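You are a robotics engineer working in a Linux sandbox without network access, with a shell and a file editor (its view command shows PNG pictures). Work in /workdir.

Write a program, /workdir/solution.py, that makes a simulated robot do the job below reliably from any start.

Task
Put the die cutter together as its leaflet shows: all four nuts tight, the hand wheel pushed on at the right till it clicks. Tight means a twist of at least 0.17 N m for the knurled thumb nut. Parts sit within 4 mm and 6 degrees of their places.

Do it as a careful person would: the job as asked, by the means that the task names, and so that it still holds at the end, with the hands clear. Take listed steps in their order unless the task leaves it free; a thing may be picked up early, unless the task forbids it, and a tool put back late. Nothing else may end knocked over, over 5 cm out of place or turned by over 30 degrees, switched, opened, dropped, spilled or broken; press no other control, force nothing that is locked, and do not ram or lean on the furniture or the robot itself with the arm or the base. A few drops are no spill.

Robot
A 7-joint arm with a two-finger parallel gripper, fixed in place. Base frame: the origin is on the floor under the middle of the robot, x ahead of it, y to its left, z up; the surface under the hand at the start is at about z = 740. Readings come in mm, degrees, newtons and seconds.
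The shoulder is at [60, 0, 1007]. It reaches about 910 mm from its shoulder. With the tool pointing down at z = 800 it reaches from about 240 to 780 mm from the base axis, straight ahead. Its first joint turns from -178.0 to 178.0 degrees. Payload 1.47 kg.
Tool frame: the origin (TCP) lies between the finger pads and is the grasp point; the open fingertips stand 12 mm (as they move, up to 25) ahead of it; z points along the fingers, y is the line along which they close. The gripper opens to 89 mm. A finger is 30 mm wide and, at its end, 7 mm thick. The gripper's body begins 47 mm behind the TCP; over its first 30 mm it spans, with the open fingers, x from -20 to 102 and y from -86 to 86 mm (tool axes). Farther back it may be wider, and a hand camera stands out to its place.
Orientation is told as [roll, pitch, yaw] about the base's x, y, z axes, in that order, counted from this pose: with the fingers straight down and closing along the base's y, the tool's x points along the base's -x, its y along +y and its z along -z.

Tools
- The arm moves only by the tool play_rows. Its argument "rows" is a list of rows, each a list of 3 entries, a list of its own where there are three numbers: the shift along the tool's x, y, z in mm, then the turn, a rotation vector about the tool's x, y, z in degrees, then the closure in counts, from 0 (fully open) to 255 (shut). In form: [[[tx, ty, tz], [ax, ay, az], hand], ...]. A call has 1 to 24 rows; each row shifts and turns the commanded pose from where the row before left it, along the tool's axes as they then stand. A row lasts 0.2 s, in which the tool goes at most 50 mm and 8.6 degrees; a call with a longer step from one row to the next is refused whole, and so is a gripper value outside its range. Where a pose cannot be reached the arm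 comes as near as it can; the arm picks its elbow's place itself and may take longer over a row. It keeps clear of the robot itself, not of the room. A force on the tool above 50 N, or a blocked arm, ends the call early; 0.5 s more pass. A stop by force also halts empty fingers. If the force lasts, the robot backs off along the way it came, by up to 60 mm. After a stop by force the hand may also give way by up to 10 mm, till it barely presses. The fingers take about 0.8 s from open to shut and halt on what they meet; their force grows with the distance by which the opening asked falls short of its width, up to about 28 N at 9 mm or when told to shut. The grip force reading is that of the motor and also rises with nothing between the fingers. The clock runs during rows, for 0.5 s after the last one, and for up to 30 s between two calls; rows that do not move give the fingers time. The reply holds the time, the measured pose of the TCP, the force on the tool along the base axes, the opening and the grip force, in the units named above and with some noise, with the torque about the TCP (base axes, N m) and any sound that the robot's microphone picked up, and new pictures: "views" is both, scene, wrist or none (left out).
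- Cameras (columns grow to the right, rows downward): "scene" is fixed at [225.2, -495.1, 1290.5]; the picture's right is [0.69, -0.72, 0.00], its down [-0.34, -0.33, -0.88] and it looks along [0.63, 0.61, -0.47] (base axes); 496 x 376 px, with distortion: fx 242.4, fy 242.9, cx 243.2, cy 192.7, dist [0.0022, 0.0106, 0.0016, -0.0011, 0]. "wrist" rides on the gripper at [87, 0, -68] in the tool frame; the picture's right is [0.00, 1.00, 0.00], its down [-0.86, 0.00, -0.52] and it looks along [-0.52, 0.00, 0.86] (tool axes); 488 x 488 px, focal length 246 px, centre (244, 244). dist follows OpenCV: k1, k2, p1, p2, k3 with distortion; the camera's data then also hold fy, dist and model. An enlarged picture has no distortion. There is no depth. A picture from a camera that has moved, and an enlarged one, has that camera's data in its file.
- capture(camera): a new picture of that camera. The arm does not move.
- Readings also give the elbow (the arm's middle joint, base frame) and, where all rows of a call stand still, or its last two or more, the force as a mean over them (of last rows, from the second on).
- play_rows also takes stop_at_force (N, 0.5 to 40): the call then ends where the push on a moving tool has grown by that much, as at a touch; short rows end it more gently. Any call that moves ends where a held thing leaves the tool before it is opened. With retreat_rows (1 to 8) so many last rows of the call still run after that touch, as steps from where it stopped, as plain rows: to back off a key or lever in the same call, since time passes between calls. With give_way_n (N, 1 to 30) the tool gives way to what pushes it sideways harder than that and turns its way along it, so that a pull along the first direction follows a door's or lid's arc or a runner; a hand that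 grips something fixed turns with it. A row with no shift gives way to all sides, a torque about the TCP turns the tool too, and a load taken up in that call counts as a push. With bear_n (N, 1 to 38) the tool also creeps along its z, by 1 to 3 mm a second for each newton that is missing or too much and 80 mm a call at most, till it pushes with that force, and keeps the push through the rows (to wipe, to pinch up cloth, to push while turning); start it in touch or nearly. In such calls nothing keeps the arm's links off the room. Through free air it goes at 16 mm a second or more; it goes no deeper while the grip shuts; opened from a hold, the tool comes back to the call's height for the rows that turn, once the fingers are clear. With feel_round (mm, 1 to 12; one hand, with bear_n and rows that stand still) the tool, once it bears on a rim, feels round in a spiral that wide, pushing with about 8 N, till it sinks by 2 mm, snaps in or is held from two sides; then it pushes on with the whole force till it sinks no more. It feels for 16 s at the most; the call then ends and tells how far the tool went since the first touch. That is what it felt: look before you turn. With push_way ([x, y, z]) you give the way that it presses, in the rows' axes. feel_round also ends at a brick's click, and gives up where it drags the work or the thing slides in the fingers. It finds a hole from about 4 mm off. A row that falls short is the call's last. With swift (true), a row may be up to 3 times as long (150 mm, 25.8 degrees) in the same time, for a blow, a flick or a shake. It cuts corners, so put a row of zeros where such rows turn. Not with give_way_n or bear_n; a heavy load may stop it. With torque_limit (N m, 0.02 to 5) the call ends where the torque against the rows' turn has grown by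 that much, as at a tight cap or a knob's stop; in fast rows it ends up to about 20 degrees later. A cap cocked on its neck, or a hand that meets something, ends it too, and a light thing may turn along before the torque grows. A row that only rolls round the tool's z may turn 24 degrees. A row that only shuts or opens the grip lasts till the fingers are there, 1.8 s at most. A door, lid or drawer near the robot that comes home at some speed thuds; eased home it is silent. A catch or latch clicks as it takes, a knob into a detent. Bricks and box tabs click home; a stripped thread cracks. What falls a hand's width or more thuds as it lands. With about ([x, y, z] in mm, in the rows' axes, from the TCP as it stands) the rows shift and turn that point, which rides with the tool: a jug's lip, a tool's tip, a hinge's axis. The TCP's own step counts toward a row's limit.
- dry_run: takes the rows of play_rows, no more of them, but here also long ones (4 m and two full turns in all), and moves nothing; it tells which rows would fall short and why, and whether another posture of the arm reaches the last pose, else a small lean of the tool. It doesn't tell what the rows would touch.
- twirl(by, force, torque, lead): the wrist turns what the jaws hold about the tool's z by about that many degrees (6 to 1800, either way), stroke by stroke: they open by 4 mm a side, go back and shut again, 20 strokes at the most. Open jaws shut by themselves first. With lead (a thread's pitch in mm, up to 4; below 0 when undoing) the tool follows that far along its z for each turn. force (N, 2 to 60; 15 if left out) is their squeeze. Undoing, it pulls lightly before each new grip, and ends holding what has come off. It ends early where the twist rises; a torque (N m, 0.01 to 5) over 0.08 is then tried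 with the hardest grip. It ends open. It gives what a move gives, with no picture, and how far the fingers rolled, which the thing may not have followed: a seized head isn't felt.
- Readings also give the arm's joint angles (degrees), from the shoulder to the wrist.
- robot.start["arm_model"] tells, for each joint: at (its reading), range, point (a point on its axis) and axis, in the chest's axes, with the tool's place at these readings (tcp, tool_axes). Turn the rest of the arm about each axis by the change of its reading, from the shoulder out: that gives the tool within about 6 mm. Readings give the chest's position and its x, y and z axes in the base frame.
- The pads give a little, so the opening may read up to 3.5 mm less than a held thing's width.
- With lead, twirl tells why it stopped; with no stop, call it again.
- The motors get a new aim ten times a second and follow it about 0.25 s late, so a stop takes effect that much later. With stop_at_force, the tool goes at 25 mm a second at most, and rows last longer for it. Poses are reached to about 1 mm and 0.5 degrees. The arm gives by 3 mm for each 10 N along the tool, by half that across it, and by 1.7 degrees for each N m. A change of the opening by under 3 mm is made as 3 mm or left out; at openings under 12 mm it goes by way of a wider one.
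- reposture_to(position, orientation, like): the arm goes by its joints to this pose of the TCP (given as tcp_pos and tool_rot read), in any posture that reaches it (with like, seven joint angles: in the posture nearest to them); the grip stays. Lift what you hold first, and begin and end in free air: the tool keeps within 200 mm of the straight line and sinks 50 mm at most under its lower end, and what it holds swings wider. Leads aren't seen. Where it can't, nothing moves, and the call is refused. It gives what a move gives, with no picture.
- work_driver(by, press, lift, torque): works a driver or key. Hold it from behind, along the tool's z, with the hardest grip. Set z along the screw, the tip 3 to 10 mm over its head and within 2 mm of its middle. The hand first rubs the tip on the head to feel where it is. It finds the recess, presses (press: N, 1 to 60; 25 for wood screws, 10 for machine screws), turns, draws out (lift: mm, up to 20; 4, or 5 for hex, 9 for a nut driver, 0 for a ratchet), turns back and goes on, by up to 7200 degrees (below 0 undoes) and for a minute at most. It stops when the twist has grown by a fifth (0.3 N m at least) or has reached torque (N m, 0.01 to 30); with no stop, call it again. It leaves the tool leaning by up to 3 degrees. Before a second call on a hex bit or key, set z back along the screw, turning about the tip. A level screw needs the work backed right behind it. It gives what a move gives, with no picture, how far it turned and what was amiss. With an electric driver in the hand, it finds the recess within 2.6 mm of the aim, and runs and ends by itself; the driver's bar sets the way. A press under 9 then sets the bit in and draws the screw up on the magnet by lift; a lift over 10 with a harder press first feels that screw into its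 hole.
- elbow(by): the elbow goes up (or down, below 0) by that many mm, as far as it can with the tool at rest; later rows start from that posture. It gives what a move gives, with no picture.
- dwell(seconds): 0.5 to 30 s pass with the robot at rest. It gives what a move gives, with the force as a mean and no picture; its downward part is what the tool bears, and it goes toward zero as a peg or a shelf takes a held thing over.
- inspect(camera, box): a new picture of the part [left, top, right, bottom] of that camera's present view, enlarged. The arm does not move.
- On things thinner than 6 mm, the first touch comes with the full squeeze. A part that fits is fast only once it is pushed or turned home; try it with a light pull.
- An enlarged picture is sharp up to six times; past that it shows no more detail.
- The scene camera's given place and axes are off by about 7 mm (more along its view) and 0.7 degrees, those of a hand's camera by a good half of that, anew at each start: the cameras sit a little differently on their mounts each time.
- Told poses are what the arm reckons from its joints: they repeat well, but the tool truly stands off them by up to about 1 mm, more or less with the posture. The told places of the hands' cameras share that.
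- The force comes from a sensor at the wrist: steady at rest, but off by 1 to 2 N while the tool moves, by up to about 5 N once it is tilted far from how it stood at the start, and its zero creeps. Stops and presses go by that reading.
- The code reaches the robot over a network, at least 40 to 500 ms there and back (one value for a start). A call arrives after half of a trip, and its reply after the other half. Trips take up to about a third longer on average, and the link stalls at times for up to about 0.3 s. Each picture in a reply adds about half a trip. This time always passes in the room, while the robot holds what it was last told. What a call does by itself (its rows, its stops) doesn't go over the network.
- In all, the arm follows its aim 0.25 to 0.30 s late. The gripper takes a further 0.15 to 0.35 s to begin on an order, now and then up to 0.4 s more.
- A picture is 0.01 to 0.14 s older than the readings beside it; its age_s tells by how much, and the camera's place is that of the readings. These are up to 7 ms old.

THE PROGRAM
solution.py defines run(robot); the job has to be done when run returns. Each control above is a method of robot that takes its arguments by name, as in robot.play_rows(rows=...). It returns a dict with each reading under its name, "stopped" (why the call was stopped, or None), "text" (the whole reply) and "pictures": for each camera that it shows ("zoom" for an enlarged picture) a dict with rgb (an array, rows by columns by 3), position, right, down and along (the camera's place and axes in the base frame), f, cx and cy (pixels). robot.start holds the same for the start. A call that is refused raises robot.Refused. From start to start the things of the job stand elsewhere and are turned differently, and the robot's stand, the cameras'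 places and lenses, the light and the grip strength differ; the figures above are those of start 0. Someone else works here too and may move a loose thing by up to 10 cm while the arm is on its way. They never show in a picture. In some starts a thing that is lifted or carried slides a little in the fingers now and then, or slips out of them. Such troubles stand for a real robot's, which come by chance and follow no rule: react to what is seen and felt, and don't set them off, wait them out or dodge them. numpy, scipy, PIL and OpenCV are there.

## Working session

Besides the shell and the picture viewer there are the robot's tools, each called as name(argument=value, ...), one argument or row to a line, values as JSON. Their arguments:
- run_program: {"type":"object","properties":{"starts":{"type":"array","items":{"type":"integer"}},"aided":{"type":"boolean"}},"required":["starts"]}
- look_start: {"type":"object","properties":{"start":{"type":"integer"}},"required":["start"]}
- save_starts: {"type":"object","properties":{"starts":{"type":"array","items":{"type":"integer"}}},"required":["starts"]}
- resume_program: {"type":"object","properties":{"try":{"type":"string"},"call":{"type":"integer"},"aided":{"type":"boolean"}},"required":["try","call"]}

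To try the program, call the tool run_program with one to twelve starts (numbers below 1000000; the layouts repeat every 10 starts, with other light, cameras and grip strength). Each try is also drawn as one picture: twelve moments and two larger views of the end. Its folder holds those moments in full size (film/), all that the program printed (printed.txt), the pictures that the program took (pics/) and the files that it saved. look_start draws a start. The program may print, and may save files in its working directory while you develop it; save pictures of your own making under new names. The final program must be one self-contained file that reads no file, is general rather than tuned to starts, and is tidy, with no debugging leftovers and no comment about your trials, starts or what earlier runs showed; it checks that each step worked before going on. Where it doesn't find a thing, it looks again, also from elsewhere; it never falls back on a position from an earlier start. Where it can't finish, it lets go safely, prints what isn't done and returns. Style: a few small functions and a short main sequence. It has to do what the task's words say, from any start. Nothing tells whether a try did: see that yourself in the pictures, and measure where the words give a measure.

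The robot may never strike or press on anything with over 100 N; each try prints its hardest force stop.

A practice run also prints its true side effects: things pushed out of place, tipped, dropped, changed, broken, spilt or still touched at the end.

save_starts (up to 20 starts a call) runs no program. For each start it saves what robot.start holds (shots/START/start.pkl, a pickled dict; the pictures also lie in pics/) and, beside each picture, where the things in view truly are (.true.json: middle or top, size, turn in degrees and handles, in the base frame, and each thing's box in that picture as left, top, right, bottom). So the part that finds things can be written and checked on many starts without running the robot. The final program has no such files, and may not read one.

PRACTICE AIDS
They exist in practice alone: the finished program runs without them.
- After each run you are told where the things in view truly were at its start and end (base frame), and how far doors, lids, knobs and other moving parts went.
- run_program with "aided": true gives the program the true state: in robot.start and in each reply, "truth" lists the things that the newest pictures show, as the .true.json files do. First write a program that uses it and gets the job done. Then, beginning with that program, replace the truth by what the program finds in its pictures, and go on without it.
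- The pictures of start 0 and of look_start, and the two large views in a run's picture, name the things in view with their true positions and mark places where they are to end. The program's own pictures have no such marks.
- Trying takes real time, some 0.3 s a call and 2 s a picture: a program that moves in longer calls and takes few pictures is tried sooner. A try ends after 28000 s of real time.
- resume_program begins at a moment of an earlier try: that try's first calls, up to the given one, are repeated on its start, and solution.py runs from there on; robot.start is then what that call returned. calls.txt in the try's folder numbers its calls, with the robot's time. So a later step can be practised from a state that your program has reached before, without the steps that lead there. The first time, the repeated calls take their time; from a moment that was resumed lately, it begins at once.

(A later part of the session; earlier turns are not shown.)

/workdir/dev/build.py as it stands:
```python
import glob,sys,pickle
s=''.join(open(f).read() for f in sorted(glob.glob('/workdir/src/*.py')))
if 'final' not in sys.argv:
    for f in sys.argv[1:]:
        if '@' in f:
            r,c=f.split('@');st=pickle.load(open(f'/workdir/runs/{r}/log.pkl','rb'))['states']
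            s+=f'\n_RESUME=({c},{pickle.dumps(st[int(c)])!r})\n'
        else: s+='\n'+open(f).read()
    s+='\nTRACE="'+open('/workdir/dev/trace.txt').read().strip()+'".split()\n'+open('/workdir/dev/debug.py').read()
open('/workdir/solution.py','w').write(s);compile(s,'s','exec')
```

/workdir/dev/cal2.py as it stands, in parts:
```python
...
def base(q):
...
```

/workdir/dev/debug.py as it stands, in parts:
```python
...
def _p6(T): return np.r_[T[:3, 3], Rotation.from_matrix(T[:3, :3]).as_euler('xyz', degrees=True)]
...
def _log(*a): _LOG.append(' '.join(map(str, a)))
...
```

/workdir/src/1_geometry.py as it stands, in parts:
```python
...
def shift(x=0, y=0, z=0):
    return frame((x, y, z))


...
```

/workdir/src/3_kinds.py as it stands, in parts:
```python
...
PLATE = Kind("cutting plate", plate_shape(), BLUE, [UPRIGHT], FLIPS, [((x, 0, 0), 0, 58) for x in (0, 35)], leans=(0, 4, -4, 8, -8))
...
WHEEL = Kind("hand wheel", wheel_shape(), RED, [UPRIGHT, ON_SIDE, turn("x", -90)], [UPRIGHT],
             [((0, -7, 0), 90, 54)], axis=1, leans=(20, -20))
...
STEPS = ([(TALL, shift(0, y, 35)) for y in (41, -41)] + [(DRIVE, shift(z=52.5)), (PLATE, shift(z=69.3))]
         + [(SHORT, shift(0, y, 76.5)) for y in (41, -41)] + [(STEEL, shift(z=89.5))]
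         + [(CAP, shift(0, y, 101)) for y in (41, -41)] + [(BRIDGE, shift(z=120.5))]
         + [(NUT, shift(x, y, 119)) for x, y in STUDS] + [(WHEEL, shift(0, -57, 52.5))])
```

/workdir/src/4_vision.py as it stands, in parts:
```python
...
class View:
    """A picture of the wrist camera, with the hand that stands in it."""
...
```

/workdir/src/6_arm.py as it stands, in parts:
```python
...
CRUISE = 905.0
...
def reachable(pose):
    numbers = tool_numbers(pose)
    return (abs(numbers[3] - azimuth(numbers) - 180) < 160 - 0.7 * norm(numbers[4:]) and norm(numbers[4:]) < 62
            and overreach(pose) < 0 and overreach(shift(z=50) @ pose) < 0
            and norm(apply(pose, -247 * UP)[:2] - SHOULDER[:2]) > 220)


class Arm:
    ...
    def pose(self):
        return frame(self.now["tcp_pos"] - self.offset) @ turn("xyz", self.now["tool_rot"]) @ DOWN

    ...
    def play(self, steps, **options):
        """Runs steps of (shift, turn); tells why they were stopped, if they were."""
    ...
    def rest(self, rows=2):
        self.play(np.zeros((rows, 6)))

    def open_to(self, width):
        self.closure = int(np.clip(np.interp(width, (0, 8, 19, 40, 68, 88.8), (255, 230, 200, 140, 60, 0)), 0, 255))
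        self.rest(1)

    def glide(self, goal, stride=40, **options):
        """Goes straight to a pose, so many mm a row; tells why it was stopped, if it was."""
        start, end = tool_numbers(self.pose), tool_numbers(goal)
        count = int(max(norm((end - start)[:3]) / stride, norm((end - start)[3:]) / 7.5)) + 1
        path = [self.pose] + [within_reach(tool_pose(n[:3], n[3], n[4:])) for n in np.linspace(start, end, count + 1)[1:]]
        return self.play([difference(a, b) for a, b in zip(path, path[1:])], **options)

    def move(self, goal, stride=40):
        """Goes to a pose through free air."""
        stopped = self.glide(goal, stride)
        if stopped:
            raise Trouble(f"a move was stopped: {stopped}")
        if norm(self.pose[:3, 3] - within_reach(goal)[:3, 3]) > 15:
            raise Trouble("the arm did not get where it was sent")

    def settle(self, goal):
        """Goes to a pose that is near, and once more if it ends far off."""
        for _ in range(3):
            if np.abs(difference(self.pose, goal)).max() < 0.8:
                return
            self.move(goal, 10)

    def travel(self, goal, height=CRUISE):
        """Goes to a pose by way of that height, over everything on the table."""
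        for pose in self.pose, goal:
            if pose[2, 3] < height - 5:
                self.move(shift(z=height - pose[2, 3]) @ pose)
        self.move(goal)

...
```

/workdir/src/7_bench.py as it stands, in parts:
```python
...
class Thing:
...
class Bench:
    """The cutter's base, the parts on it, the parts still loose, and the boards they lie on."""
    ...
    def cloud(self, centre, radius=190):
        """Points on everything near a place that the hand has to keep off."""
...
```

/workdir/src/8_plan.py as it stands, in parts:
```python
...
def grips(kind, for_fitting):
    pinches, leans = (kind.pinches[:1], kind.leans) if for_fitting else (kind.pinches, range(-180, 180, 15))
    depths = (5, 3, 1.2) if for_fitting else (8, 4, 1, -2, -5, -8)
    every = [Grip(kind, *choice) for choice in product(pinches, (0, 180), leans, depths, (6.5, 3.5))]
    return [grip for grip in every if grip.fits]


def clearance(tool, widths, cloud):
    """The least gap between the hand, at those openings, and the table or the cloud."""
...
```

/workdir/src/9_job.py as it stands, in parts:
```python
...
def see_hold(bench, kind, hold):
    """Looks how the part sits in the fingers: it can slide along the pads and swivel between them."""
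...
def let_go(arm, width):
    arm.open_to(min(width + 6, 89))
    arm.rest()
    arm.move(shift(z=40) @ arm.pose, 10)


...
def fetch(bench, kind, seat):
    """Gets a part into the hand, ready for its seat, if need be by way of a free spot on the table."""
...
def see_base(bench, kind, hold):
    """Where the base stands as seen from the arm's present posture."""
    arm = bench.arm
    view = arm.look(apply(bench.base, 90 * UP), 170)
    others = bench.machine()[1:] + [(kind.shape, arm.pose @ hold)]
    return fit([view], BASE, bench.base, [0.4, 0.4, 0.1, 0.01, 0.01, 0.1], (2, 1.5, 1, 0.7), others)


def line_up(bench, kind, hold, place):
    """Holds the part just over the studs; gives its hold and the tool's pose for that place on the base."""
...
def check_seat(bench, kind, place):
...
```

run_program(
  starts=[0,1,2,3,4,5],
)

```text
start 0: the program ran to its end; ended at 807 s after 482 calls; force stops 0; side effects: none; picture: runs/010_start0/film.png
truly, at the start (base frame, mm): tall bearing block middle [717.0, 44.0, 763.0], turned 137.0 degrees; tall bearing block middle [707.0, -41.0, 763.0], turned -48.0 degrees; short bearing block middle [582.0, 503.0, 758.0], turned 83.0 degrees; short bearing block middle [391.0, 95.0, 758.0], turned -34.0 degrees; bearing cap middle [641.0, 382.0, 754.0], turned 143.0 degrees; bearing cap middle [342.0, 358.0, 746.0], turned -148.0 degrees; cutting plate middle [701.0, 204.0, 759.0], turned -89.0 degrees; top bridge middle [748.0, 298.0, 761.0], turned -175.0 degrees; black drive roller middle [667.0, -180.0, 762.0], turned -1.0 degrees; steel top roller middle [732.0, -174.0, 762.0], turned -1.0 degrees; hand wheel middle [595.0, -182.0, 775.0], turned -73.0 degrees; knurled thumb nut middle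 [398.0, 3.0, 747.0], turned -134.0 degrees; knurled thumb nut middle [421.0, -127.0, 747.0], turned -94.0 degrees; knurled thumb nut middle [525.0, -202.0, 755.0], turned 89.0 degrees; knurled thumb nut middle [462.0, -156.0, 747.0], turned -12.0 degrees; wide parts board middle [640.0, 278.0, 748.0], turned -89.0 degrees
truly, at the end (base frame, mm): tall bearing block middle [565.0, -11.0, 775.0], turned 90.0 degrees; tall bearing block middle [565.0, 72.0, 775.0], turned -90.0 degrees; short bearing block middle [565.0, 72.0, 816.0], turned -90.0 degrees; short bearing block middle [565.0, -10.0, 816.0], turned -90.0 degrees; bearing cap middle [564.0, -10.0, 841.0], turned 90.0 degrees; bearing cap middle [565.0, 72.0, 841.0], turned 90.0 degrees; cutting plate middle [566.0, 31.0, 809.0], turned -91.0 degrees; top bridge middle [366.0, 179.0, 753.0], turned -141.0 degrees; black drive roller middle [565.0, 22.0, 792.0], turned 0.0 degrees; steel top roller middle [565.0, 31.0, 829.0], turned 180.0 degrees; hand wheel middle [594.0, -182.0, 775.0], turned -72.0 degrees; knurled thumb nut middle [398.0, 3.0, 747.0], turned -134.0 degrees; knurled thumb nut middle [421.0, -127.0, 747.0], turned -94.0 degrees; knurled thumb nut middle [524.0, -202.0, 755.0], turned 89.0 degrees; knurled thumb nut middle [462.0, -156.0, 747.0], turned -12.0 degrees; wide parts board middle [640.0, 278.0, 748.0], turned -89.0 degrees
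ght - pose[2, 3]) @ pose)
    ~~~~~~~~~^^^^^^^^^^^^^^^^^^^^^^^^^^^^^^^^^^^^^
  File "solution.py", line 603, in move
    raise Trouble(f"a move was stopped: {stopped}")
<run_path>.Trouble: a move was stopped: stopped in row 4: the held thing left the tool; the commanded pose is now the measured one

start 1: the program ran to its end; ended at 332 s after 207 calls; force stops 0; side effects: none; picture: runs/010_start1/film.png
truly, at the start (base frame, mm): tall bearing block middle [405.0, -161.0, 763.0], turned -78.0 degrees; tall bearing block middle [371.0, 166.0, 763.0], turned 120.0 degrees; short bearing block middle [775.0, -53.0, 758.0], turned -158.0 degrees; short bearing block middle [571.0, 298.0, 766.0], turned 37.0 degrees; bearing cap middle [766.0, 39.0, 746.0], turned 144.0 degrees; bearing cap middle [669.0, 397.0, 752.0], turned 30.0 degrees; cutting plate middle [735.0, 170.0, 759.0], turned -90.0 degrees; top bridge middle [828.0, 307.0, 760.0], turned -21.0 degrees; black drive roller middle [720.0, -219.0, 762.0], turned -6.0 degrees; steel top roller middle [785.0, -219.0, 762.0], turned -6.0 degrees; hand wheel middle [648.0, -214.0, 775.0], turned -79.0 degrees; knurled thumb nut middle [492.0, -33.0, 747.0], turned 43.0 degrees; knurled thumb nut middle [442.0, -232.0, 747.0], turned 128.0 degrees; knurled thumb nut middle [454.0, -310.0, 747.0], turned -55.0 degrees; knurled thumb nut middle [552.0, -286.0, 755.0], turned 152.0 degrees
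truly, at the end (base frame, mm): tall bearing block middle [615.0, -60.0, 775.0], turned -90.0 degrees; tall bearing block middle [615.0, 21.0, 775.0], turned 90.0 degrees; short bearing block middle [775.0, -53.0, 758.0], turned -158.0 degrees; short bearing block middle [571.0, 298.0, 766.0], turned 37.0 degrees; bearing cap middle [766.0, 39.0, 746.0], turned 144.0 degrees; bearing cap middle [669.0, 397.0, 752.0], turned 30.0 degrees; cutting plate middle [730.0, 169.0, 759.0], turned -90.0 degrees; top bridge middle [828.0, 307.0, 760.0], turned -21.0 degrees; black drive roller middle [615.0, -27.0, 792.0], turned 0.0 degrees; steel top roller middle [785.0, -219.0, 762.0], turned -6.0 degrees; hand wheel middle [648.0, -214.0, 775.0], turned -79.0 degrees; knurled thumb nut middle [492.0, -33.0, 747.0], turned 43.0 degrees; knurled thumb nut middle [442.0, -232.0, 747.0], turned 128.0 degrees; knurled thumb nut middle [552.0, -286.0, 755.0], turned 152.0 degrees; wide parts board middle [675.0, 245.0, 748.0], turned -90.0 degrees; die cutter leaflet middle [944.0, -20.0, 873.0], turned -90.0 degrees
ght - pose[2, 3]) @ pose)
    ~~~~~~~~~^^^^^^^^^^^^^^^^^^^^^^^^^^^^^^^^^^^^^
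  File "solution.py", line 603, in move
    raise Trouble(f"a move was stopped: {stopped}")
<run_path>.Trouble: a move was stopped: stopped in row 4: the held thing left the tool; the commanded pose is now the measured one

start 2: the program ran to its end; ended at 282 s after 191 calls; force stops 0; side effects: none; picture: runs/010_start2/film.png
truly, at the start (base frame, mm): tall bearing block middle [487.0, -2.0, 763.0], turned 15.0 degrees; tall bearing block middle [650.0, -9.0, 753.0], turned -84.0 degrees; short bearing block middle [613.0, 529.0, 758.0], turned -94.0 degrees; short bearing block middle [630.0, 185.0, 751.0], turned -90.0 degrees; bearing cap middle [739.0, 94.0, 746.0], turned -170.0 degrees; bearing cap middle [464.0, 119.0, 746.0], turned -48.0 degrees; cutting plate middle [729.0, 270.0, 759.0], turned -90.0 degrees; top bridge middle [780.0, 379.0, 761.0], turned -147.0 degrees; black drive roller middle [709.0, -123.0, 762.0], turned 0.0 degrees; steel top roller middle [774.0, -115.0, 762.0], turned 0.0 degrees; hand wheel middle [637.0, -125.0, 775.0], turned -72.0 degrees; knurled thumb nut middle [545.0, -21.0, 747.0], turned 147.0 degrees; knurled thumb nut middle [483.0, -137.0, 747.0], turned 165.0 degrees; knurled thumb nut middle [447.0, -200.0, 747.0], turned -172.0 degrees; knurled thumb nut middle [529.0, -250.0, 747.0], turned -1.0 degrees; snap button middle [568.0, -370.0, 752.0], turned 90.0 degrees
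truly, at the end (base frame, mm): tall bearing block middle [615.0, 120.0, 775.0], turned 90.0 degrees; tall bearing block middle [559.0, 224.0, 755.0], turned 94.0 degrees; short bearing block middle [613.0, 529.0, 758.0], turned -94.0 degrees; short bearing block middle [648.0, 183.0, 751.0], turned -91.0 degrees; bearing cap middle [739.0, 94.0, 746.0], turned -170.0 degrees; bearing cap middle [464.0, 119.0, 746.0], turned -48.0 degrees; cutting plate middle [729.0, 270.0, 759.0], turned -90.0 degrees; top bridge middle [780.0, 379.0, 761.0], turned -147.0 degrees; black drive roller middle [709.0, -123.0, 762.0], turned 0.0 degrees; steel top roller middle [774.0, -115.0, 762.0], turned 0.0 degrees; hand wheel middle [637.0, -125.0, 775.0], turned -72.0 degrees; knurled thumb nut middle [545.0, -21.0, 747.0], turned 147.0 degrees; knurled thumb nut middle [483.0, -137.0, 747.0], turned 165.0 degrees; knurled thumb nut middle [447.0, -200.0, 747.0], turned -172.0 degrees; knurled thumb nut middle [529.0, -250.0, 747.0], turned -1.0 degrees; wide parts board middle [669.0, 345.0, 748.0], turned -90.0 degrees
solution.py:1052: UserWarning: Gimbal lock detected. Setting third angle to zero since it is not possible to uniquely determine all angles.
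  if isinstance(x, (list, tuple)): return '(' + ' '.join(map(_show, x[:16])) + ')'
ght - pose[2, 3]) @ pose)
    ~~~~~~~~~^^^^^^^^^^^^^^^^^^^^^^^^^^^^^^^^^^^^^
  File "solution.py", line 603, in move
    raise Trouble(f"a move was stopped: {stopped}")
<run_path>.Trouble: a move was stopped: stopped in row 8: the held thing left the tool; the commanded pose is now the measured one

start 3: the program ran to its end; ended at 358 s after 225 calls; force stops 0; side effects: none; picture: runs/010_start3/film.png
truly, at the start (base frame, mm): tall bearing block middle [436.0, -32.0, 763.0], turned 100.0 degrees; tall bearing block middle [478.0, 161.0, 763.0], turned 103.0 degrees; short bearing block middle [547.0, 364.0, 766.0], turned 112.0 degrees; short bearing block middle [461.0, 481.0, 758.0], turned 3.0 degrees; bearing cap middle [661.0, 373.0, 754.0], turned 106.0 degrees; bearing cap middle [701.0, 188.0, 751.0], turned -159.0 degrees; cutting plate middle [735.0, 270.0, 759.0], turned -90.0 degrees; top bridge middle [815.0, 367.0, 761.0], turned -14.0 degrees; black drive roller middle [717.0, -168.0, 762.0], turned -8.0 degrees; steel top roller middle [782.0, -170.0, 762.0], turned -8.0 degrees; hand wheel middle [645.0, -160.0, 775.0], turned -81.0 degrees; knurled thumb nut middle [586.0, -87.0, 755.0], turned 82.0 degrees; knurled thumb nut middle [566.0, -131.0, 755.0], turned 137.0 degrees; knurled thumb nut middle [413.0, -101.0, 747.0], turned 106.0 degrees; knurled thumb nut middle [545.0, -240.0, 750.0], turned 4.0 degrees
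truly, at the end (base frame, mm): tall bearing block middle [616.0, 39.0, 775.0], turned 90.0 degrees; tall bearing block middle [616.0, 122.0, 775.0], turned 90.0 degrees; short bearing block middle [547.0, 364.0, 766.0], turned 112.0 degrees; short bearing block middle [461.0, 481.0, 758.0], turned 3.0 degrees; bearing cap middle [661.0, 373.0, 754.0], turned 106.0 degrees; bearing cap middle [701.0, 188.0, 751.0], turned -159.0 degrees; cutting plate middle [399.0, 181.0, 743.0], turned -60.0 degrees; top bridge middle [815.0, 367.0, 761.0], turned -14.0 degrees; black drive roller middle [616.0, 74.0, 792.0], turned 0.0 degrees; steel top roller middle [782.0, -170.0, 762.0], turned -8.0 degrees; hand wheel middle [645.0, -160.0, 775.0], turned -81.0 degrees; knurled thumb nut middle [586.0, -87.0, 755.0], turned 82.0 degrees; knurled thumb nut middle [566.0, -131.0, 755.0], turned 137.0 degrees; knurled thumb nut middle [413.0, -101.0, 747.0], turned 106.0 degrees; wide parts board middle [675.0, 345.0, 748.0], turned -90.0 degrees
^^^^^^
  File "solution.py", line 1106, in fetch
    _snap(bench); return _fetch(bench, kind, *a)
                         ~~~~~~^^^^^^^^^^^^^^^^^
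  File "solution.py", line 972, in fetch
    raise Trouble(f"the {kind.name} cannot be reached")
<run_path>.Trouble: the cutting plate cannot be reached

start 4: the program ran to its end; ended at 663 s after 474 calls; force stops 0; side effects: none; picture: runs/010_start4/film.png
truly, at the start (base frame, mm): tall bearing block middle [652.0, -148.0, 763.0], turned -64.0 degrees; tall bearing block middle [664.0, 236.0, 771.0], turned 43.0 degrees; short bearing block middle [517.0, 403.0, 758.0], turned 32.0 degrees; short bearing block middle [746.0, -101.0, 758.0], turned 9.0 degrees; bearing cap middle [674.0, 329.0, 754.0], turned 9.0 degrees; bearing cap middle [524.0, 182.0, 754.0], turned 33.0 degrees; cutting plate middle [701.0, 119.0, 759.0], turned -89.0 degrees; top bridge middle [769.0, 294.0, 761.0], turned 58.0 degrees; black drive roller middle [674.0, -295.0, 762.0], turned -2.0 degrees; steel top roller middle [739.0, -290.0, 762.0], turned -2.0 degrees; hand wheel middle [602.0, -295.0, 775.0], turned -74.0 degrees; knurled thumb nut middle [503.0, -178.0, 747.0], turned 148.0 degrees; knurled thumb nut middle [404.0, -227.0, 747.0], turned -25.0 degrees; knurled thumb nut middle [460.0, -257.0, 747.0], turned -146.0 degrees; knurled thumb nut middle [506.0, -327.0, 755.0], turned 59.0 degrees; wide parts board middle [640.0, 193.0, 748.0], turned -89.0 degrees
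truly, at the end (base frame, mm): tall bearing block middle [565.0, -29.0, 775.0], turned -90.0 degrees; tall bearing block middle [565.0, -111.0, 775.0], turned 90.0 degrees; short bearing block middle [565.0, -111.0, 816.0], turned -90.0 degrees; short bearing block middle [565.0, -30.0, 816.0], turned 90.0 degrees; bearing cap middle [565.0, -28.0, 841.0], turned -90.0 degrees; bearing cap middle [565.0, -111.0, 841.0], turned 90.0 degrees; cutting plate middle [565.0, -70.0, 809.0], turned -90.0 degrees; top bridge middle [565.0, -70.0, 860.0], turned -90.0 degrees; hand wheel middle [601.0, -295.0, 775.0], turned -74.0 degrees; knurled thumb nut middle [503.0, -178.0, 747.0], turned 148.0 degrees; knurled thumb nut middle [404.0, -227.0, 747.0], turned -25.0 degrees; knurled thumb nut middle [460.0, -257.0, 747.0], turned -146.0 degrees; knurled thumb nut middle [505.0, -327.0, 755.0], turned 59.0 degrees; narrow parts board middle [639.0, -296.0, 745.0], turned -92.0 degrees; wide parts board middle [640.0, 193.0, 748.0], turned -89.0 degrees; die cutter leaflet middle [893.0, -14.0, 873.0], turned -91.0 degrees

start 5: the program ran to its end; ended at 255 s after 165 calls; force stops 0; side effects: dc low1 is still touched; picture: runs/010_start5/film.png
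truly, at the start (base frame, mm): tall bearing block middle [560.0, 256.0, 771.0], turned -97.0 degrees; tall bearing block middle [663.0, 80.0, 747.0], turned -93.0 degrees; short bearing block middle [411.0, 58.0, 758.0], turned -71.0 degrees; short bearing block middle [344.0, 120.0, 758.0], turned 177.0 degrees; bearing cap middle [603.0, 328.0, 754.0], turned -167.0 degrees; bearing cap middle [501.0, 367.0, 754.0], turned 113.0 degrees; cutting plate middle [677.0, 168.0, 759.0], turned -93.0 degrees; top bridge middle [698.0, 280.0, 761.0], turned 28.0 degrees; black drive roller middle [674.0, -243.0, 762.0], turned 1.0 degrees; steel top roller middle [739.0, -234.0, 762.0], turned 1.0 degrees; hand wheel middle [602.0, -247.0, 775.0], turned -71.0 degrees; knurled thumb nut middle [516.0, -214.0, 755.0], turned 5.0 degrees; knurled thumb nut middle [383.0, -224.0, 747.0], turned 61.0 degrees; knurled thumb nut middle [544.0, -287.0, 755.0], turned 149.0 degrees; knurled thumb nut middle [314.0, -202.0, 747.0], turned -5.0 degrees; snap button middle [518.0, -470.0, 752.0], turned 90.0 degrees
truly, at the end (base frame, mm): tall bearing block middle [560.0, 256.0, 771.0], turned -97.0 degrees; tall bearing block middle [565.0, 21.0, 863.0], turned 91.0 degrees; short bearing block middle [411.0, 58.0, 758.0], turned -71.0 degrees; short bearing block middle [344.0, 120.0, 758.0], turned 177.0 degrees; bearing cap middle [603.0, 328.0, 754.0], turned -167.0 degrees; bearing cap middle [501.0, 367.0, 754.0], turned 113.0 degrees; cutting plate middle [677.0, 168.0, 759.0], turned -93.0 degrees; top bridge middle [698.0, 280.0, 761.0], turned 28.0 degrees; black drive roller middle [674.0, -243.0, 762.0], turned 1.0 degrees; hand wheel middle [602.0, -247.0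, 775.0], turned -71.0 degrees; knurled thumb nut middle [516.0, -214.0, 755.0], turned 5.0 degrees; knurled thumb nut middle [383.0, -224.0, 747.0], turned 61.0 degrees; knurled thumb nut middle [314.0, -202.0, 747.0], turned -5.0 degrees; wide parts board middle [622.0, 246.0, 748.0], turned -93.0 degrees; narrow parts board middle [640.0, -246.0, 745.0], turned -89.0 degrees; die cutter leaflet middle [894.0, -20.0, 873.0], turned -90.0 degrees
solution.py:1052: UserWarning: Gimbal lock detected. Setting third angle to zero since it is not possible to uniquely determine all angles.
  if isinstance(x, (list, tuple)): return '(' + ' '.join(map(_show, x[:16])) + ')'
", line 1028, in assemble
    lower_on(bench, kind, grip, hold, place)
    ~~~~~~~~^^^^^^^^^^^^^^^^^^^^^^^^^^^^^^^^
  File "solution.py", line 1061, in g
    try: r = f(*a, **k)
             ~^^^^^^^^^
  File "solution.py", line 1012, in lower_on
    raise Trouble("stuck")
<run_path>.Trouble: stuck
```

```bash
cd /workdir; cat > dev/tl.sh <<'EOF'
#!/bin/bash
# tl.sh RUN N [width]: the last N lines of a log before the traceback
sed '/^Traceback/,$d' /workdir/runs/$1/log.txt | grep -v "^  view" | tail -$2 | sed -e 's/ | J.*//' -e 's/play_ //' -e "s/{'stop_at_force': /sf{/" -e 's/  */ /g' | cut -c1-${3:-200}
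EOF
chmod +x dev/tl.sh; for s in 0 1 2; do echo == $s; dev/tl.sh 010_start$s 13; done
```

```text
== 0
 #472 t791 1 [317.2, 191.1, 904.7] [0.1, -0.1, -104.0] F [-0.3, 0.4, 0.2] w 25.2 
 #473 t793 6 [361.9, 180.1, 905.5] [0.3, 0.7, -59.5] F [-0.3, 0.0, 0.1] w 25.2 
 #474 t794 2 [360.1, 178.3, 827.3] [-0.4, 0.6, -60.2] F [-0.3, 0.2, 0.0] w 25.2 
 #475 t795 1 [360.5, 178.7, 828.0] [-0.2, 0.6, -60.1] F [-0.3, 0.3, 0.0] w 25.2 
 #477 t797 1 [361.1, 180.4, 811.7] [-0.3, 0.6, -59.6] F [-0.3, 0.2, -0.1] w 25.2 
 #478 t800 9 sf{8} [361.7, 179.7, 777.5] [0.2, 0.3, -60.1] F [-0.3, 0.3, -0.1] w 25.2 
 #479 t802 1 [361.7, 179.7, 777.8] [0.2, 0.3, -60.1] F [-0.2, 0.2, 0.0] w 12.0 
 #480 t803 2 [361.7, 179.7, 777.8] [0.3, 0.3, -60.0] F [-0.5, -0.1, -0.1] w 12.0 
 #481 t805 5 [362.0, 179.6, 827.2] [-0.3, 0.5, -59.5] F [-0.2, 0.3, -1.3] w 12.0 
> take ( bridge[360.5 179.6 753.7 0. -0.6 120.2]s0.84 (v88 v89) grip(w12 b14.0 [ 0. -0. 23.9 180. 0. -0. ]) [360.5 179.6 753.7 0. -0.6 120.2]) => [ 0.3 -0.4 24.1 -179.7 0.2 -0.3] cpu0
 #482 t806 4 [361.8, 179.6, 959.9] [-0.1, 0.5, -59.6] F [-0.2, 0.0, 0.3] w 0.0 STOP stopped in row 4: the held thing left the tool; the commanded pose is now the measured one heard: thud
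! lower_on TROUBLE a move was stopped: stopped in row 4: the held thing left the tool; the commanded pose is now the measured one
= state 482 9
== 1
 #197 t316 1 [695.9, 193.8, 905.2] [0.0, 0.2, -121.1] F [0.2, -0.2, 0.2] w 70.9 
 #198 t318 8 [733.3, 169.9, 905.6] [0.2, 0.0, -179.6] F [-0.1, -0.3, 0.0] w 70.9 
 #199 t320 2 [734.5, 170.4, 825.0] [0.2, -0.4, 179.8] F [0.2, -0.3, 0.0] w 70.9 
 #200 t320 1 [734.6, 170.5, 825.4] [0.2, -0.4, 179.8] F [0.2, -0.3, 0.2] w 70.9 
 #202 t322 1 [735.3, 170.6, 811.1] [0.1, 0.1, -179.7] F [0.2, -0.5, 0.2] w 70.9 
 #203 t325 9 sf{8} [735.8, 169.8, 775.8] [0.1, 0.1, -179.7] F [0.1, -0.3, 0.4] w 70.9 
 #204 t327 1 [735.8, 169.8, 776.2] [0.1, 0.1, -179.7] F [0.5, -0.3, 0.4] w 58.0 
 #205 t328 2 [735.8, 169.8, 776.2] [0.1, 0.1, -179.7] F [0.1, -0.4, 0.4] w 58.0 
 #206 t330 5 [735.3, 168.9, 825.3] [0.2, -0.3, 179.8] F [0.2, -0.3, -0.6] w 58.0 
> take ( cutting plate[734.1 169.6 759.4 -0.3 0.1 0.1]s0.92 (v44 v45) grip(w58 b8.0 [ 0. -0. 16.2 180. 0. -0. ]) [734.1 169.6 759.4 -0.3 0.1 0.1]) => [ -0.6 -0.2 16.3 -179.9 -0.1 0.2] cpu0
 #207 t332 4 [717.1, 164.9, 958.9] [-0.1, -0.2, 179.8] F [0.3, 0.0, 0.0] w 0.4 STOP stopped in row 4: the held thing left the tool; the commanded pose is now the measured one heard: thud
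! lower_on TROUBLE a move was stopped: stopped in row 4: the held thing left the tool; the commanded pose is now the measured one
= state 207 3
== 2
 #181 t270 5 [390.2, 268.6, 905.4] [-0.6, 0.3, -60.4] F [-0.1, -0.4, 0.7] w 27.2 
 #182 t271 2 [390.2, 269.0, 851.0] [-0.8, 0.4, -60.5] F [-0.1, -0.4, 0.1] w 27.2 
 #183 t272 1 [389.9, 268.7, 851.4] [-0.8, 0.5, -60.5] F [-0.1, -0.2, -0.2] w 27.2 
 #185 t273 1 [390.2, 268.4, 835.7] [-0.4, 0.2, -60.5] F [0.0, -0.3, -0.1] w 27.2 
 #186 t275 9 sf{8} [390.8, 269.4, 801.7] [-0.4, 0.2, -60.5] F [0.0, -0.3, -0.3] w 27.2 
 #187 t276 1 [390.8, 269.5, 801.8] [-0.4, 0.2, -60.5] F [0.0, -0.4, -0.1] w 13.9 
 #188 t278 2 [390.8, 269.5, 801.8] [-0.4, 0.2, -60.5] F [0.5, -0.6, 0.0] w 13.9 
 #189 t279 5 [390.3, 268.4, 851.9] [-0.5, 0.6, -60.5] F [0.0, -0.4, -1.5] w 13.9 
> take ( tall block[389.5 269.3 763.4 0.7 -0.4 119.5]s0.91 (v40 v41) grip(w14 b9.0 [ 0. -0. 38. 180. 0. -0.]) [389.5 269.3 763.4 0.7 -0.4 119.5]) => [ -0.3 -0.8 38.1 -180. 0.1 -0.1] cpu0
 #190 t280 3 [390.1, 268.5, 960.9] [-0.5, 0.6, -60.5] F [-0.1, -0.6, -1.3] w 13.9 
 #191 t282 16 [491.7, 165.9, 960.2] [-0.5, 0.0, -114.0] F [0.0, -0.3, 0.0] w 0.0 STOP stopped in row 8: the held thing left the tool; the commanded pose is now the measured one heard: thud
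! lower_on TROUBLE a move was stopped: stopped in row 8: the held thing left the tool; the commanded pose is now the measured one
= state 191 1
```

```bash
cd /workdir && for s in 3 5; do echo == $s; grep -E "^[>!]" runs/010_start$s/log.txt | grep -v -E "search|stock|shortfall" | sed -e 's/  */ /g' -e 's/\[ /[/g' | tail -9 | cut -c1-250; done; dev/tl.sh 010_start5 9
```

```text
== 3
> locate ( cutting plate) => (cutting plate[735.6 269.4 758.4 -0.2 -0. -0.1]s0.95 (v44 v45)) cpu1
> plan_fitting ( cutting plate[735.6 269.4 758.4 -0.2 -0. -0.1]s0.95 [615.8 79.4 809.3 -0. -0. -0.1]) => None cpu0
> plan_transfer ( cutting plate[735.6 269.4 758.4 -0.2 -0. -0.1]s0.95) => (grip(w58 b4.0 [-6. 0. 22.4 180. -15. -0. ]) [735.6 269.4 758.4 -0.2 -0. -0.1] [400. 180. 743. 0. 0. 30.]) cpu2
> take ( cutting plate[735.6 269.4 758.4 -0.2 -0. -0.1]s0.95 (v44 v45) grip(w58 b4.0 [-6. 0. 22.4 180. -15. -0. ]) [735.6 269.4 758.4 -0.2 -0. -0.1]) => [-0.5 -0.4 23.3 -179.7 -15. 0.1] cpu0
> see_hold ( cutting plate [-0.5 -0.4 23.3 -179.7 -15. 0.1]) => [-0.9 -0.4 24.3 -179.7 -15.7 0.1] cpu0
> put_down ( cutting plate grip(w58 b4.0 [-6. 0. 22.4 180. -15. -0. ]) [-0.5 -0.4 23.3 -179.7 -15. 0.1] [400. 180. 743. 0. 0. 30.]) => None cpu0
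> locate ( cutting plate) => (cutting plate[399.7 179.9 742.9 0.4 -0.5 29.9]s0.90 (v48 v49)) cpu1
> plan_fitting ( cutting plate[399.7 179.9 742.9 0.4 -0.5 29.9]s0.90 [615.8 79.4 809.3 -0. -0. -0.1]) => None cpu0
> plan_transfer ( cutting plate[399.7 179.9 742.9 0.4 -0.5 29.9]s0.90) => None cpu1
== 5
> take ( tall block[359.9 279.7 747.2 89.5 -0.1 -59.6]s0.89 (v30 v31) grip(w76 b7.9 [-0. -17.5 17.5 180. 45. -90. ]) [359.9 279.7 747.2 -89.5 0.1 120.4]) => [0.5 0.5 24.2 134.9 0.1 -90.3] cpu0
> see_hold ( tall block [0.5 0.5 24.2 134.9 0.1 -90.3]) => [0.9 0.3 23.7 135.3 0.1 -90.3] cpu0
> put_down ( tall block grip(w76 b7.9 [-0. -17.5 17.5 180. 45. -90. ]) [0.5 0.5 24.2 134.9 0.1 -90.3] [360. 280. 763. 0. 0. 150.]) => None cpu0
> locate ( tall block) => (tall block[359.6 279.2 763.3 0.2 -0.2 149.3]s0.91 (v34 v35)) cpu2
> plan_fitting ( tall block[359.6 279.2 763.3 0.2 -0.2 149.3]s0.91 [564.2 21.1 775. -0. 0. -0. ]) => (grip(w14 b9.0 [0. -0. 38. 180. 0. -0.]) [359.6 279.2 763.3 -0.2 0.2 -30.7] None) cpu0
> take ( tall block[359.6 279.2 763.3 0.2 -0.2 149.3]s0.91 (v34 v35) grip(w14 b9.0 [0. -0. 38. 180. 0. -0.]) [359.6 279.2 763.3 -0.2 0.2 -30.7]) => [-0. -0.2 38.7 179.9 0.1 0.1] cpu0
> see_hold ( tall block [-0. -0.2 38.7 179.9 0.1 0.1]) => [-0.3 -0.1 38.1 180. 0.2 0.1] cpu0
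> see_base ( tall block [-0.3 -0.1 38.1 180. 0.2 0.1]) => [564.5 -19.8 740. -0. 0. 0. ] cpu0
! lower_on TROUBLE stuck
 #160 t247 1 [564.7, 20.6, 934.7] [-0.4, -0.1, -179.6] F [-0.3, 0.5, -0.8] w 14.0 
> see_base ( tall block [ -0.3 -0.1 38.1 180. 0.2 0.1]) => [564.5 -19.8 740. -0. 0. 0. ] cpu0
> shortfall ([ 564.9 21.1 813.1 -180. 0.2 0.1] 14 <(9385, 3)>) => 4.50 cpu0
 #162 t248 1 [565.2, 19.8, 927.1] [0.1, 0.0, 179.9] F [-0.2, 0.3, -1.1] w 14.0 
 #163 t250 8 sf{4} [565.3, 20.0, 919.0] [0.3, -0.4, -179.6] F [-0.1, 0.3, -0.9] w 14.0 
 #164 t252 24 sf{8} [566.1, 20.0, 908.0] [0.2, -0.1, -179.6] F [1.9, 0.8, -1.0] w 14.0 STOP stopped in row 6: the force on the tool changed by as much as was asked; the commanded pos
 #165 t255 24 sf{4} [565.8, 19.9, 901.5] [0.2, 0.1, -179.6] F [2.2, 0.4, -2.0] w 14.0 STOP stopped in row 8: the force on the tool changed by as much as was asked; the commanded pos
! lower_on TROUBLE stuck
= state 165 0
```

```bash
cd /workdir && cat >> dev/common.py <<'EOF'
def load(run,call=None):
    d=pickle.load(open(f'/workdir/runs/{run}/log.pkl','rb'));S=d['states'][call or max(d['states'])]
    b=Bench.__new__(Bench);b.base,b.table,b.boards=S['base'],S['table'],S['boards'].astype(float);b.ghosts=[]
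    b.loose,b.fitted=[[Thing(globals()[n],p,s) for n,p,s in S[k]] for k in ('loose','fitted')]
    b.views=lambda idx:[View(d['pics'][i]['pic'],d['pics'][i]['width'],d['mount']) for i in idx]
    return b
def p6(T): return np.r_[T[:3, 3], Rotation.from_matrix(T[:3, :3]).as_euler('xyz', degrees=True)]
EOF
cat > tmp/a.py <<'EOF'
exec(open('/workdir/dev/common.py').read())
b=load('010_start3')
seat=b.base@STEPS[3][1];m=b.cloud(seat[:3,3])
for t in b.loose: print(t.kind.name,p6(t.pose),round(t.score,2))
for g in grips(PLATE,True)[:40:3]:
    T=seat@g.pose
    print(p6(g.pose),g.opening,round(g.bite,1),reachable(T),[round(clearance(shift(z=r)@T,(58,64),m),1) for r in (0,4,8)])
EOF
python tmp/a.py
```

```text
cap [662.01 372.65 755.48   1.36   0.01  16.15] 0.87
nut [ 414.59 -101.56  746.68    2.49   -2.82    8.94] 0.84
nut [ 567.06 -131.75  754.57    0.07   -1.01   -0.  ] 0.78
cap [701.51 186.76 752.7   -4.08  -8.23 111.15] 0.77
short block [461.96 480.87 759.67   0.07  -0.11  92.73] 0.76
nut [586.91 -88.13 754.38  -0.38  -0.95   9.  ] 0.75
short block [547.89 363.81 767.85   0.14  -0.3   22.17] 0.73
steel roller [ 782.35 -171.51  763.72    0.35   -0.    171.14] 0.71
nut [ 546.05 -241.28  749.81   40.81   -1.64  -10.3 ] 0.7
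bridge [815.62 366.71 761.1    5.47   1.77  75.13] 0.7
hand wheel [ 647.2  -151.91  773.85   -0.26   -0.     -9.08] 0.69
[ -0.     0.    16.23 180.     0.   180.  ] 71.0 8.0 False [np.float64(-2.2), np.float64(1.8), np.float64(5.0)]
[ -0.     0.    18.23 180.     0.   180.  ] 65.0 6.0 False [np.float64(-0.2), np.float64(3.8), np.float64(5.0)]
[  1.13   0.    16.2  180.    -4.   180.  ] 71.0 8.4 False [np.float64(-2.2), np.float64(1.5), np.float64(3.1)]
[  1.27   0.    18.19 180.    -4.   180.  ] 65.0 6.6 False [np.float64(-0.2), np.float64(2.1), np.float64(3.1)]
[ -1.13   0.    16.2  180.     4.   180.  ] 71.0 8.4 False [np.float64(-2.2), np.float64(1.5), np.float64(3.0)]
[ -1.27   0.    18.19 180.     4.   180.  ] 65.0 6.6 False [np.float64(-0.2), np.float64(2.1), np.float64(3.0)]
[  2.26   0.    16.08 180.    -8.   180.  ] 71.0 8.8 False [np.float64(-3.2), np.float64(-1.9), np.float64(-0.1)]
[  2.54   0.    18.06 180.    -8.   180.  ] 65.0 7.1 False [np.float64(-2.7), np.float64(-0.7), np.float64(-0.1)]
[ -2.26   0.    16.08 180.     8.   180.  ] 71.0 8.8 False [np.float64(-3.3), np.float64(-1.9), np.float64(-0.2)]
[ -2.54   0.    18.06 180.     8.   180.  ] 65.0 7.1 False [np.float64(-2.7), np.float64(-0.7), np.float64(-0.2)]
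[  0.    -0.    16.23 180.     0.    -0.  ] 71.0 8.0 True [np.float64(-2.2), np.float64(1.8), np.float64(5.0)]
[  0.    -0.    18.23 180.     0.    -0.  ] 65.0 6.0 True [np.float64(-0.2), np.float64(3.8), np.float64(5.0)]
[ -1.13   0.    16.2  180.    -4.    -0.  ] 71.0 8.4 True [np.float64(-2.2), np.float64(1.5), np.float64(3.0)]
[ -1.27   0.    18.19 180.    -4.    -0.  ] 65.0 6.6 True [np.float64(-0.2), np.float64(2.1), np.float64(3.0)]
```

```bash
cd /workdir && grep -E "^[>!=]" runs/010_start4/log.txt | grep -E "check_seat|state|shortfall" | sed -e 's/  */ /g' -e 's/\[ /[/g' | tail -13 | cut -c1-150; dev/tl.sh 010_start4 14
cat > tmp/x1.py <<'EOF'
def screw_on(bench, kind, grip, hold, place):
    arm = bench.arm
    hold, tool, entry = line_up(bench, kind, hold, place)
    arm.settle(shift(z=entry + 3) @ tool)
    arm.glide(shift(z=entry - 8) @ tool, 1, stop_at_force=3)
    _log('entry', entry, 'tool', _p6(tool))
    arm.play([[0, 0, 0, 0, 0, 20]] * 6, bear_n=4)
    for _ in range(3):
        arm.now = arm.robot.twirl(by=1800, force=15, torque=0.25, lead=1)
        if 'rose' in arm.now['text'] or 'reached' in arm.now['text']: break
    arm.closure = 140
    arm.move(shift(z=40) @ arm.pose, 10)

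def assemble(bench):
    for kind, place in STEPS[len(bench.fitted):11]:
        grip, hold = fetch(bench, kind, bench.base @ place)
        screw_on(bench, kind, grip, hold, place)
        check_seat(bench, kind, place)
        bench.fitted.append(Thing(kind, bench.base @ place))
EOF
python dev/build.py tmp/x1.py 010_start4@474
```

```text
= state 337 7
> shortfall ([565.2 -28.4 862.5 -180. -0. 0. ] 14 <(17758, 3)>) => 7.50 cpu0
> shortfall ([564.8 -28.3 862.4 -179.9 -0. -0. ] 14 <(17533, 3)>) => 7.50 cpu0
> check_seat ( cap [0. 41. 101. 0. 0. 0.]) => ([0.2 0.6 0.4 0.3 -0.3 0.1] 0.55) cpu0
= state 372 8
> shortfall ([565.2 -110.4 862.5 -180. -0. 0. ] 14 <(18937, 3)>) => 7.50 cpu0
> shortfall ([565.7 -110. 862.5 179.8 -0.1 -0. ] 14 <(17825, 3)>) => 7.50 cpu0
> check_seat ( cap [0. -41. 101. 0. 0. 0.]) => ([-0.1 0.4 0.3 -0.1 -0.3 -0.4] 0.78) cpu0
= state 409 9
> shortfall ([565.2 -69.4 884.4 -180. -0. 0. ] 12 <(18117, 3)>) => 0.00 cpu0
> shortfall ([564.1 -69.6 884.5 179.9 -0.1 0. ] 12 <(18117, 3)>) => 0.00 cpu0
> check_seat ( bridge [0. 0. 120.5 0. 0. 0. ]) => ([-0.1 0.3 -0.4 -0. -0.2 0.2] 0.88) cpu0
= state 474 10
> shortfall ([564.1 -69.6 884.5 179.9 -0.1 0. ] 12 <(18117, 3)>) => 0.00 cpu0
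 #464 t650 1 [564.1, -70.5, 903.2] [0.5, 0.0, 180.0] F [0.2, -0.2, -0.9] w 12.1 
 #465 t653 8 sf{4} [563.7, -70.3, 895.4] [-0.2, 0.2, 179.9] F [0.3, -0.4, -1.0] w 12.1 
 #466 t654 3 sf{8} [564.7, -70.0, 887.1] [0.2, 0.4, 180.0] F [0.1, 0.0, -1.0] w 12.1 
 #467 t655 4 sf{4} [564.5, -69.7, 884.5] [0.1, 0.2, -179.8] F [0.4, 0.1, -0.5] w 12.1 
 #468 t656 1 [564.4, -69.7, 883.3] [0.1, 0.2, -179.8] F [0.3, -0.3, 0.0] w 18.4 
 #469 t658 2 [564.4, -69.7, 883.4] [0.1, 0.2, -179.8] F [0.3, -0.2, 0.1] w 18.4 
 #470 t659 5 [564.0, -70.1, 924.6] [0.1, 0.2, -179.8] F [0.3, -0.3, 0.6] w 18.4 
> lower_on ( bridge grip(w12 b14.0 [ 0. -0. 23.9 180. 0. -0. ]) [ 0.4 -0.6 23.6 -179.9 0.1 0. ] [ 0. 0. 120.5 0. 0. 0. ]) => None cpu0
 #471 t660 1 [565.5, -70.1, 903.8] [-0.2, -0.4, -179.8] F [0.4, -0.5, 0.4] w 18.4 
 #472 t662 1 [565.4, -70.0, 903.6] [-0.2, -0.4, -179.8] F [0.2, -0.5, 0.2] w 88.4 
 #473 t662 1 [565.4, -70.0, 903.6] [-0.2, -0.4, -179.8] F [0.3, -0.3, 0.3] w 88.4 
> check_seat ( bridge [ 0. 0. 120.5 0. 0. 0. ]) => ([-0.1 0.3 -0.4 -0. -0.2 0.2] 0.88) cpu0
= state 474 10
```

resume_program(
  try="010_start4",
  call=474,
)

```text
start 4: the program ran to its end; ended at 856 s after 35 calls; force stops 0; side effects: none; picture: runs/011_start4/film.png
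truly, at the start (base frame, mm): tall bearing block middle [652.0, -148.0, 763.0], turned -64.0 degrees; tall bearing block middle [664.0, 236.0, 771.0], turned 43.0 degrees; short bearing block middle [517.0, 403.0, 758.0], turned 32.0 degrees; short bearing block middle [746.0, -101.0, 758.0], turned 9.0 degrees; bearing cap middle [674.0, 329.0, 754.0], turned 9.0 degrees; bearing cap middle [524.0, 182.0, 754.0], turned 33.0 degrees; cutting plate middle [701.0, 119.0, 759.0], turned -89.0 degrees; top bridge middle [769.0, 294.0, 761.0], turned 58.0 degrees; black drive roller middle [674.0, -295.0, 762.0], turned -2.0 degrees; steel top roller middle [739.0, -290.0, 762.0], turned -2.0 degrees; hand wheel middle [602.0, -295.0, 775.0], turned -74.0 degrees; knurled thumb nut middle [503.0, -178.0, 747.0], turned 148.0 degrees; knurled thumb nut middle [404.0, -227.0, 747.0], turned -25.0 degrees; knurled thumb nut middle [460.0, -257.0, 747.0], turned -146.0 degrees; knurled thumb nut middle [506.0, -327.0, 755.0], turned 59.0 degrees; wide parts board middle [640.0, 193.0, 748.0], turned -89.0 degrees
truly, at the end (base frame, mm): tall bearing block middle [565.0, -29.0, 775.0], turned -90.0 degrees; tall bearing block middle [565.0, -111.0, 775.0], turned 90.0 degrees; short bearing block middle [565.0, -111.0, 816.0], turned -90.0 degrees; short bearing block middle [565.0, -30.0, 816.0], turned 90.0 degrees; bearing cap middle [565.0, -28.0, 841.0], turned -90.0 degrees; bearing cap middle [565.0, -111.0, 841.0], turned 90.0 degrees; cutting plate middle [565.0, -70.0, 809.0], turned -90.0 degrees; top bridge middle [565.0, -70.0, 860.0], turned -90.0 degrees; black drive roller middle [565.0, -77.0, 792.0], turned 0.0 degrees; hand wheel middle [601.0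, -295.0, 775.0], turned -74.0 degrees; knurled thumb nut middle [503.0, -178.0, 747.0], turned 148.0 degrees; knurled thumb nut middle [592.0, -29.0, 859.0], turned -2.0 degrees; knurled thumb nut middle [460.0, -257.0, 747.0], turned -146.0 degrees; knurled thumb nut middle [505.0, -327.0, 755.0], turned 59.0 degrees; wide parts board middle [640.0, 193.0, 748.0], turned -89.0 degrees; die cutter leaflet middle [893.0, -14.0, 873.0], turned -91.0 degrees
```

```bash
cd /workdir; dev/tl.sh 011_start4 27 620
```

```text
 #491 t687 5 [404.2, -226.2, 819.1] [0.7, -0.3, 144.1] F [-0.1, -0.1, -0.4] w 22.8 
> take ( nut[ 404.3 -226.1 747.5 0.9 -0.3 9. ]s0.74 (v0 v1) grip(w22 b9.5 [ 0. -0. 22.5 180. 0. -0. ]) [ 404.3 -226.1 747.5 0.8 0.4 -36. ]) => [ 0.1 0.4 22.8 179.9 -0.1 0.1] cpu0
 #492 t688 4 [404.6, -227.5, 960.2] [0.8, -0.3, 144.0] F [0.0, -0.3, -0.3] w 22.8 
 #493 t690 7 [593.4, -28.3, 958.8] [0.1, 0.1, 180.0] F [-0.3, -0.1, -0.4] w 22.8 
 #494 t692 2 [591.4, -28.7, 902.7] [-0.4, -0.1, -179.9] F [0.2, -0.4, -0.5] w 22.8 
 #495 t692 1 [591.5, -28.7, 902.9] [-0.4, -0.1, -179.9] F [-0.1, 0.0, -0.5] w 22.8 
> see_hold ( nut [ 0.1 0.4 22.8 179.9 -0.1 0.1]) => [ 0.8 0.2 21.9 179.9 0.1 0.1] cpu0
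 #497 t693 1 [591.5, -28.7, 902.9] [-0.4, -0.1, -179.9] F [-0.1, -0.1, -0.4] w 22.8 
> see_base ( nut [ 0.8 0.2 21.9 179.9 0.1 0.1]) => [565.2 -69.1 740. 0. -0. 0. ] cpu0
 #499 t694 1 [592.0, -28.8, 895.0] [0.0, 0.1, -179.9] F [0.2, -0.4, -0.1] w 22.8 
 #500 t697 11 sf{3} [592.1, -28.8, 887.9] [0.1, 0.1, -179.9] F [0.3, -0.4, 0.4] w 22.8 STOP stopped in row 9: the force on the tool changed by as much as was asked; the commanded pos
entry 11.199999999999989 tool [ 591.5 -28. 880.9 -179.9 0.1 0.1]
 #501 t699 6 {'bear_n': 4} [592.1, -28.9, 887.4] [0.2, -0.3, 59.9] F [-1.1, 0.3, 2.2] w 22.8 
 TEXT t: 698.6 | tcp_pos: [592.1, -28.9, 887.4] | tool_rot: [0.2, -0.3, 59.9] | wrist_force: [-1.1, 0.3, 2.2] | wrist_torque: [-0.03, 0.04, 0.02] | width: 22.8 | grasp_force: 27.6 | joint angles: [54.7, 36.9, -69.2, 107.0, 39.0, 64.2, 90.8] | elbow: [209.9, 127.0, 1230.1] | joints allow a turn about the tool's z of: [100.0, -290.0] | chest position: [-0.2, -0.1, 1007.0] | chest axes: [[1.0, 0.0, 0.0001], [0.0, 1.0, 0.0], [-0.0001, 0.0, 1.0]]
 #502 t759 twirl 0 {'by': 1800, 'force': 15, 'torque': 0.25, 'lead': 1} [591.6, -28.9, 884.9] [0.7, -0.1, -20.3] F [0.1, 0.1, 0.6] w 34.3 
 TEXT t: 759.4 | tcp_pos: [591.6, -28.9, 884.9] | tool_rot: [0.7, -0.1, -20.3] | wrist_force: [0.1, 0.1, 0.6] | mean force: [0.09, 0.07, 0.41] | wrist_torque: [-0.01, 0.01, 0.0] | width: 34.3 | grasp_force: 0.0 | joint angles: [49.9, 30.5, -61.3, 108.4, 31.8, 59.7, 175.5] | elbow: [205.0, 101.1, 1247.0] | chest position: [-0.2, -0.1, 1007.0] | chest axes: [[1.0, 0.0, 0.0], [0.0, 1.0, 0.0], [0.0, 0.0, 1.0]] | fingers rolled: 980.0 | strokes: 6
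 #503 t819 twirl 0 {'by': 1800, 'force': 15, 'torque': 0.25, 'lead': 1} [592.4, -28.9, 883.7] [0.4, -0.9, -8.4] F [0.1, 0.1, 0.1] w 34.0 
 TEXT t: 819.1 | tcp_pos: [592.4, -28.9, 883.7] | tool_rot: [0.4, -0.9, -8.4] | wrist_force: [0.1, 0.1, 0.1] | mean force: [0.11, 0.1, 0.02] | wrist_torque: [0.0, 0.01, -0.01] | width: 34.0 | grasp_force: 0.0 | joint angles: [28.8, 19.6, -35.1, 110.3, 14.3, 53.3, 175.4] | elbow: [195.9, 41.0, 1269.0] | chest position: [-0.2, -0.1, 1007.0] | chest axes: [[1.0, 0.0, 0.0], [0.0, 1.0, 0.0], [0.0, 0.0, 1.0]] | fingers rolled: 890.0 | strokes: 6
 #504 t851 twirl 0 {'by': 1800, 'force': 15, 'torque': 0.25, 'lead': 1} [591.4, -28.7, 883.2] [-0.2, 1.4, 174.6] F [-0.1, 0.1, 0.2] w 33.2 STOP the twist at the wrist rose to the torque asked for
 TEXT t: 851.3 | tcp_pos: [591.4, -28.7, 883.2] | tool_rot: [-0.2, 1.4, 174.6] | wrist_force: [-0.1, 0.1, 0.2] | mean force: [-0.1, 0.05, 0.13] | wrist_torque: [-0.01, -0.02, 0.0] | width: 33.2 | grasp_force: 0.0 | joint angles: [3.9, 16.1, -7.6, 111.4, 2.8, 51.3, 0.3] | elbow: [190.9, 2.0, 1274.1] | chest position: [-0.2, -0.1, 1007.0] | chest axes: [[1.0, 0.0, 0.0], [0.0, 1.0, 0.0], [0.0, 0.0, 1.0]] | fingers rolled: 163.0 | strokes: 4 | stopped: the twist at the wrist rose to the torque asked for
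 #505 t853 5 [591.3, -28.7, 923.8] [-0.2, 1.5, 174.6] F [0.2, -0.3, 0.0] w 40.5 
> screw_on ( nut grip(w22 b9.5 [ 0. -0. 22.5 180. 0. -0. ]) [ 0.1 0.4 22.8 179.9 -0.1 0.1] [ 27. 41. 119. 0. 0. 0.]) => None cpu0
 #506 t854 1 [591.7, -29.5, 903.9] [-0.1, 0.0, 180.0] F [-0.2, 0.2, -0.1] w 40.5 
 #507 t855 1 [592.3, -29.6, 904.1] [-0.1, 0.0, 180.0] F [0.1, -0.1, 0.1] w 88.4 
 #508 t856 1 [592.3, -29.6, 904.2] [-0.1, 0.0, 180.0] F [0.2, -0.1, 0.1] w 88.4 
> check_seat ( nut [ 27. 41. 119. 0. 0. 0.]) => ([0.1 0.6 0.5 0.8 0.4 0. ] 0.63) cpu0
= state 509 11
```

```bash
cd /workdir && cat > tmp/x1.py <<'EOF'
def screw_on(bench, kind, grip, hold, place):
    arm = bench.arm
    hold, tool, entry = line_up(bench, kind, hold, place)
    arm.settle(shift(z=entry + 3) @ tool)
    arm.glide(shift(z=entry - 8) @ tool, 1, stop_at_force=3)
    _log('entry', entry, 'tool', _p6(tool))
    arm.play([[0, 0, 0, 0, 0, 20]] * 6, bear_n=4)
    for _ in range(4):
        arm.now = arm.robot.twirl(by=1800, force=15, torque=0.25, lead=1)
        if arm.now['stopped']: break
    arm.closure = 150
    arm.move(shift(z=1) @ tool, 5)
    arm.open_to(0); arm.rest(3)
    _log('TQ', arm.now['wrist_torque'])
    arm.play([[0, 0, 0, 0, 0, 1]] * 24, torque_limit=0.22)
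    _log('TQ', arm.now['wrist_torque'])
    arm.rest(3)
    _log('TQ', arm.now['wrist_torque'])
    let_go(arm, 26)

def push_on(bench, kind, grip, hold, place):
    arm = bench.arm
    out = shift(*-bench.base[:3, 1] * 22)
    arm.travel(shift(z=15) @ out @ bench.base @ place @ inv(hold), CRUISE + 55)
    hold = see_hold(bench, kind, hold)
    base = see_base(bench, kind, hold)
    tool = base @ place @ inv(hold)
    _log('tool', _p6(tool))
    arm.settle(out @ tool)
    arm.glide(tool, 1, stop_at_force=5)
    way = arm.pose[:3, :3].T @ base[:3, 1]
    arm.play(np.zeros((4, 6)), bear_n=30, push_way=way.tolist(), feel_round=3)
    arm.rest(2)
    see_hold(bench, kind, hold)

def assemble(bench):
    for kind, place in STEPS[len(bench.fitted):]:
        grip, hold = fetch(bench, kind, bench.base @ place)
        (push_on if kind is WHEEL else screw_on)(bench, kind, grip, hold, place)
        if kind is WHEEL: break
        check_seat(bench, kind, place)
        bench.fitted.append(Thing(kind, bench.base @ place))
EOF
python dev/build.py tmp/x1.py 011_start4@509
```

```text
(no output)
```

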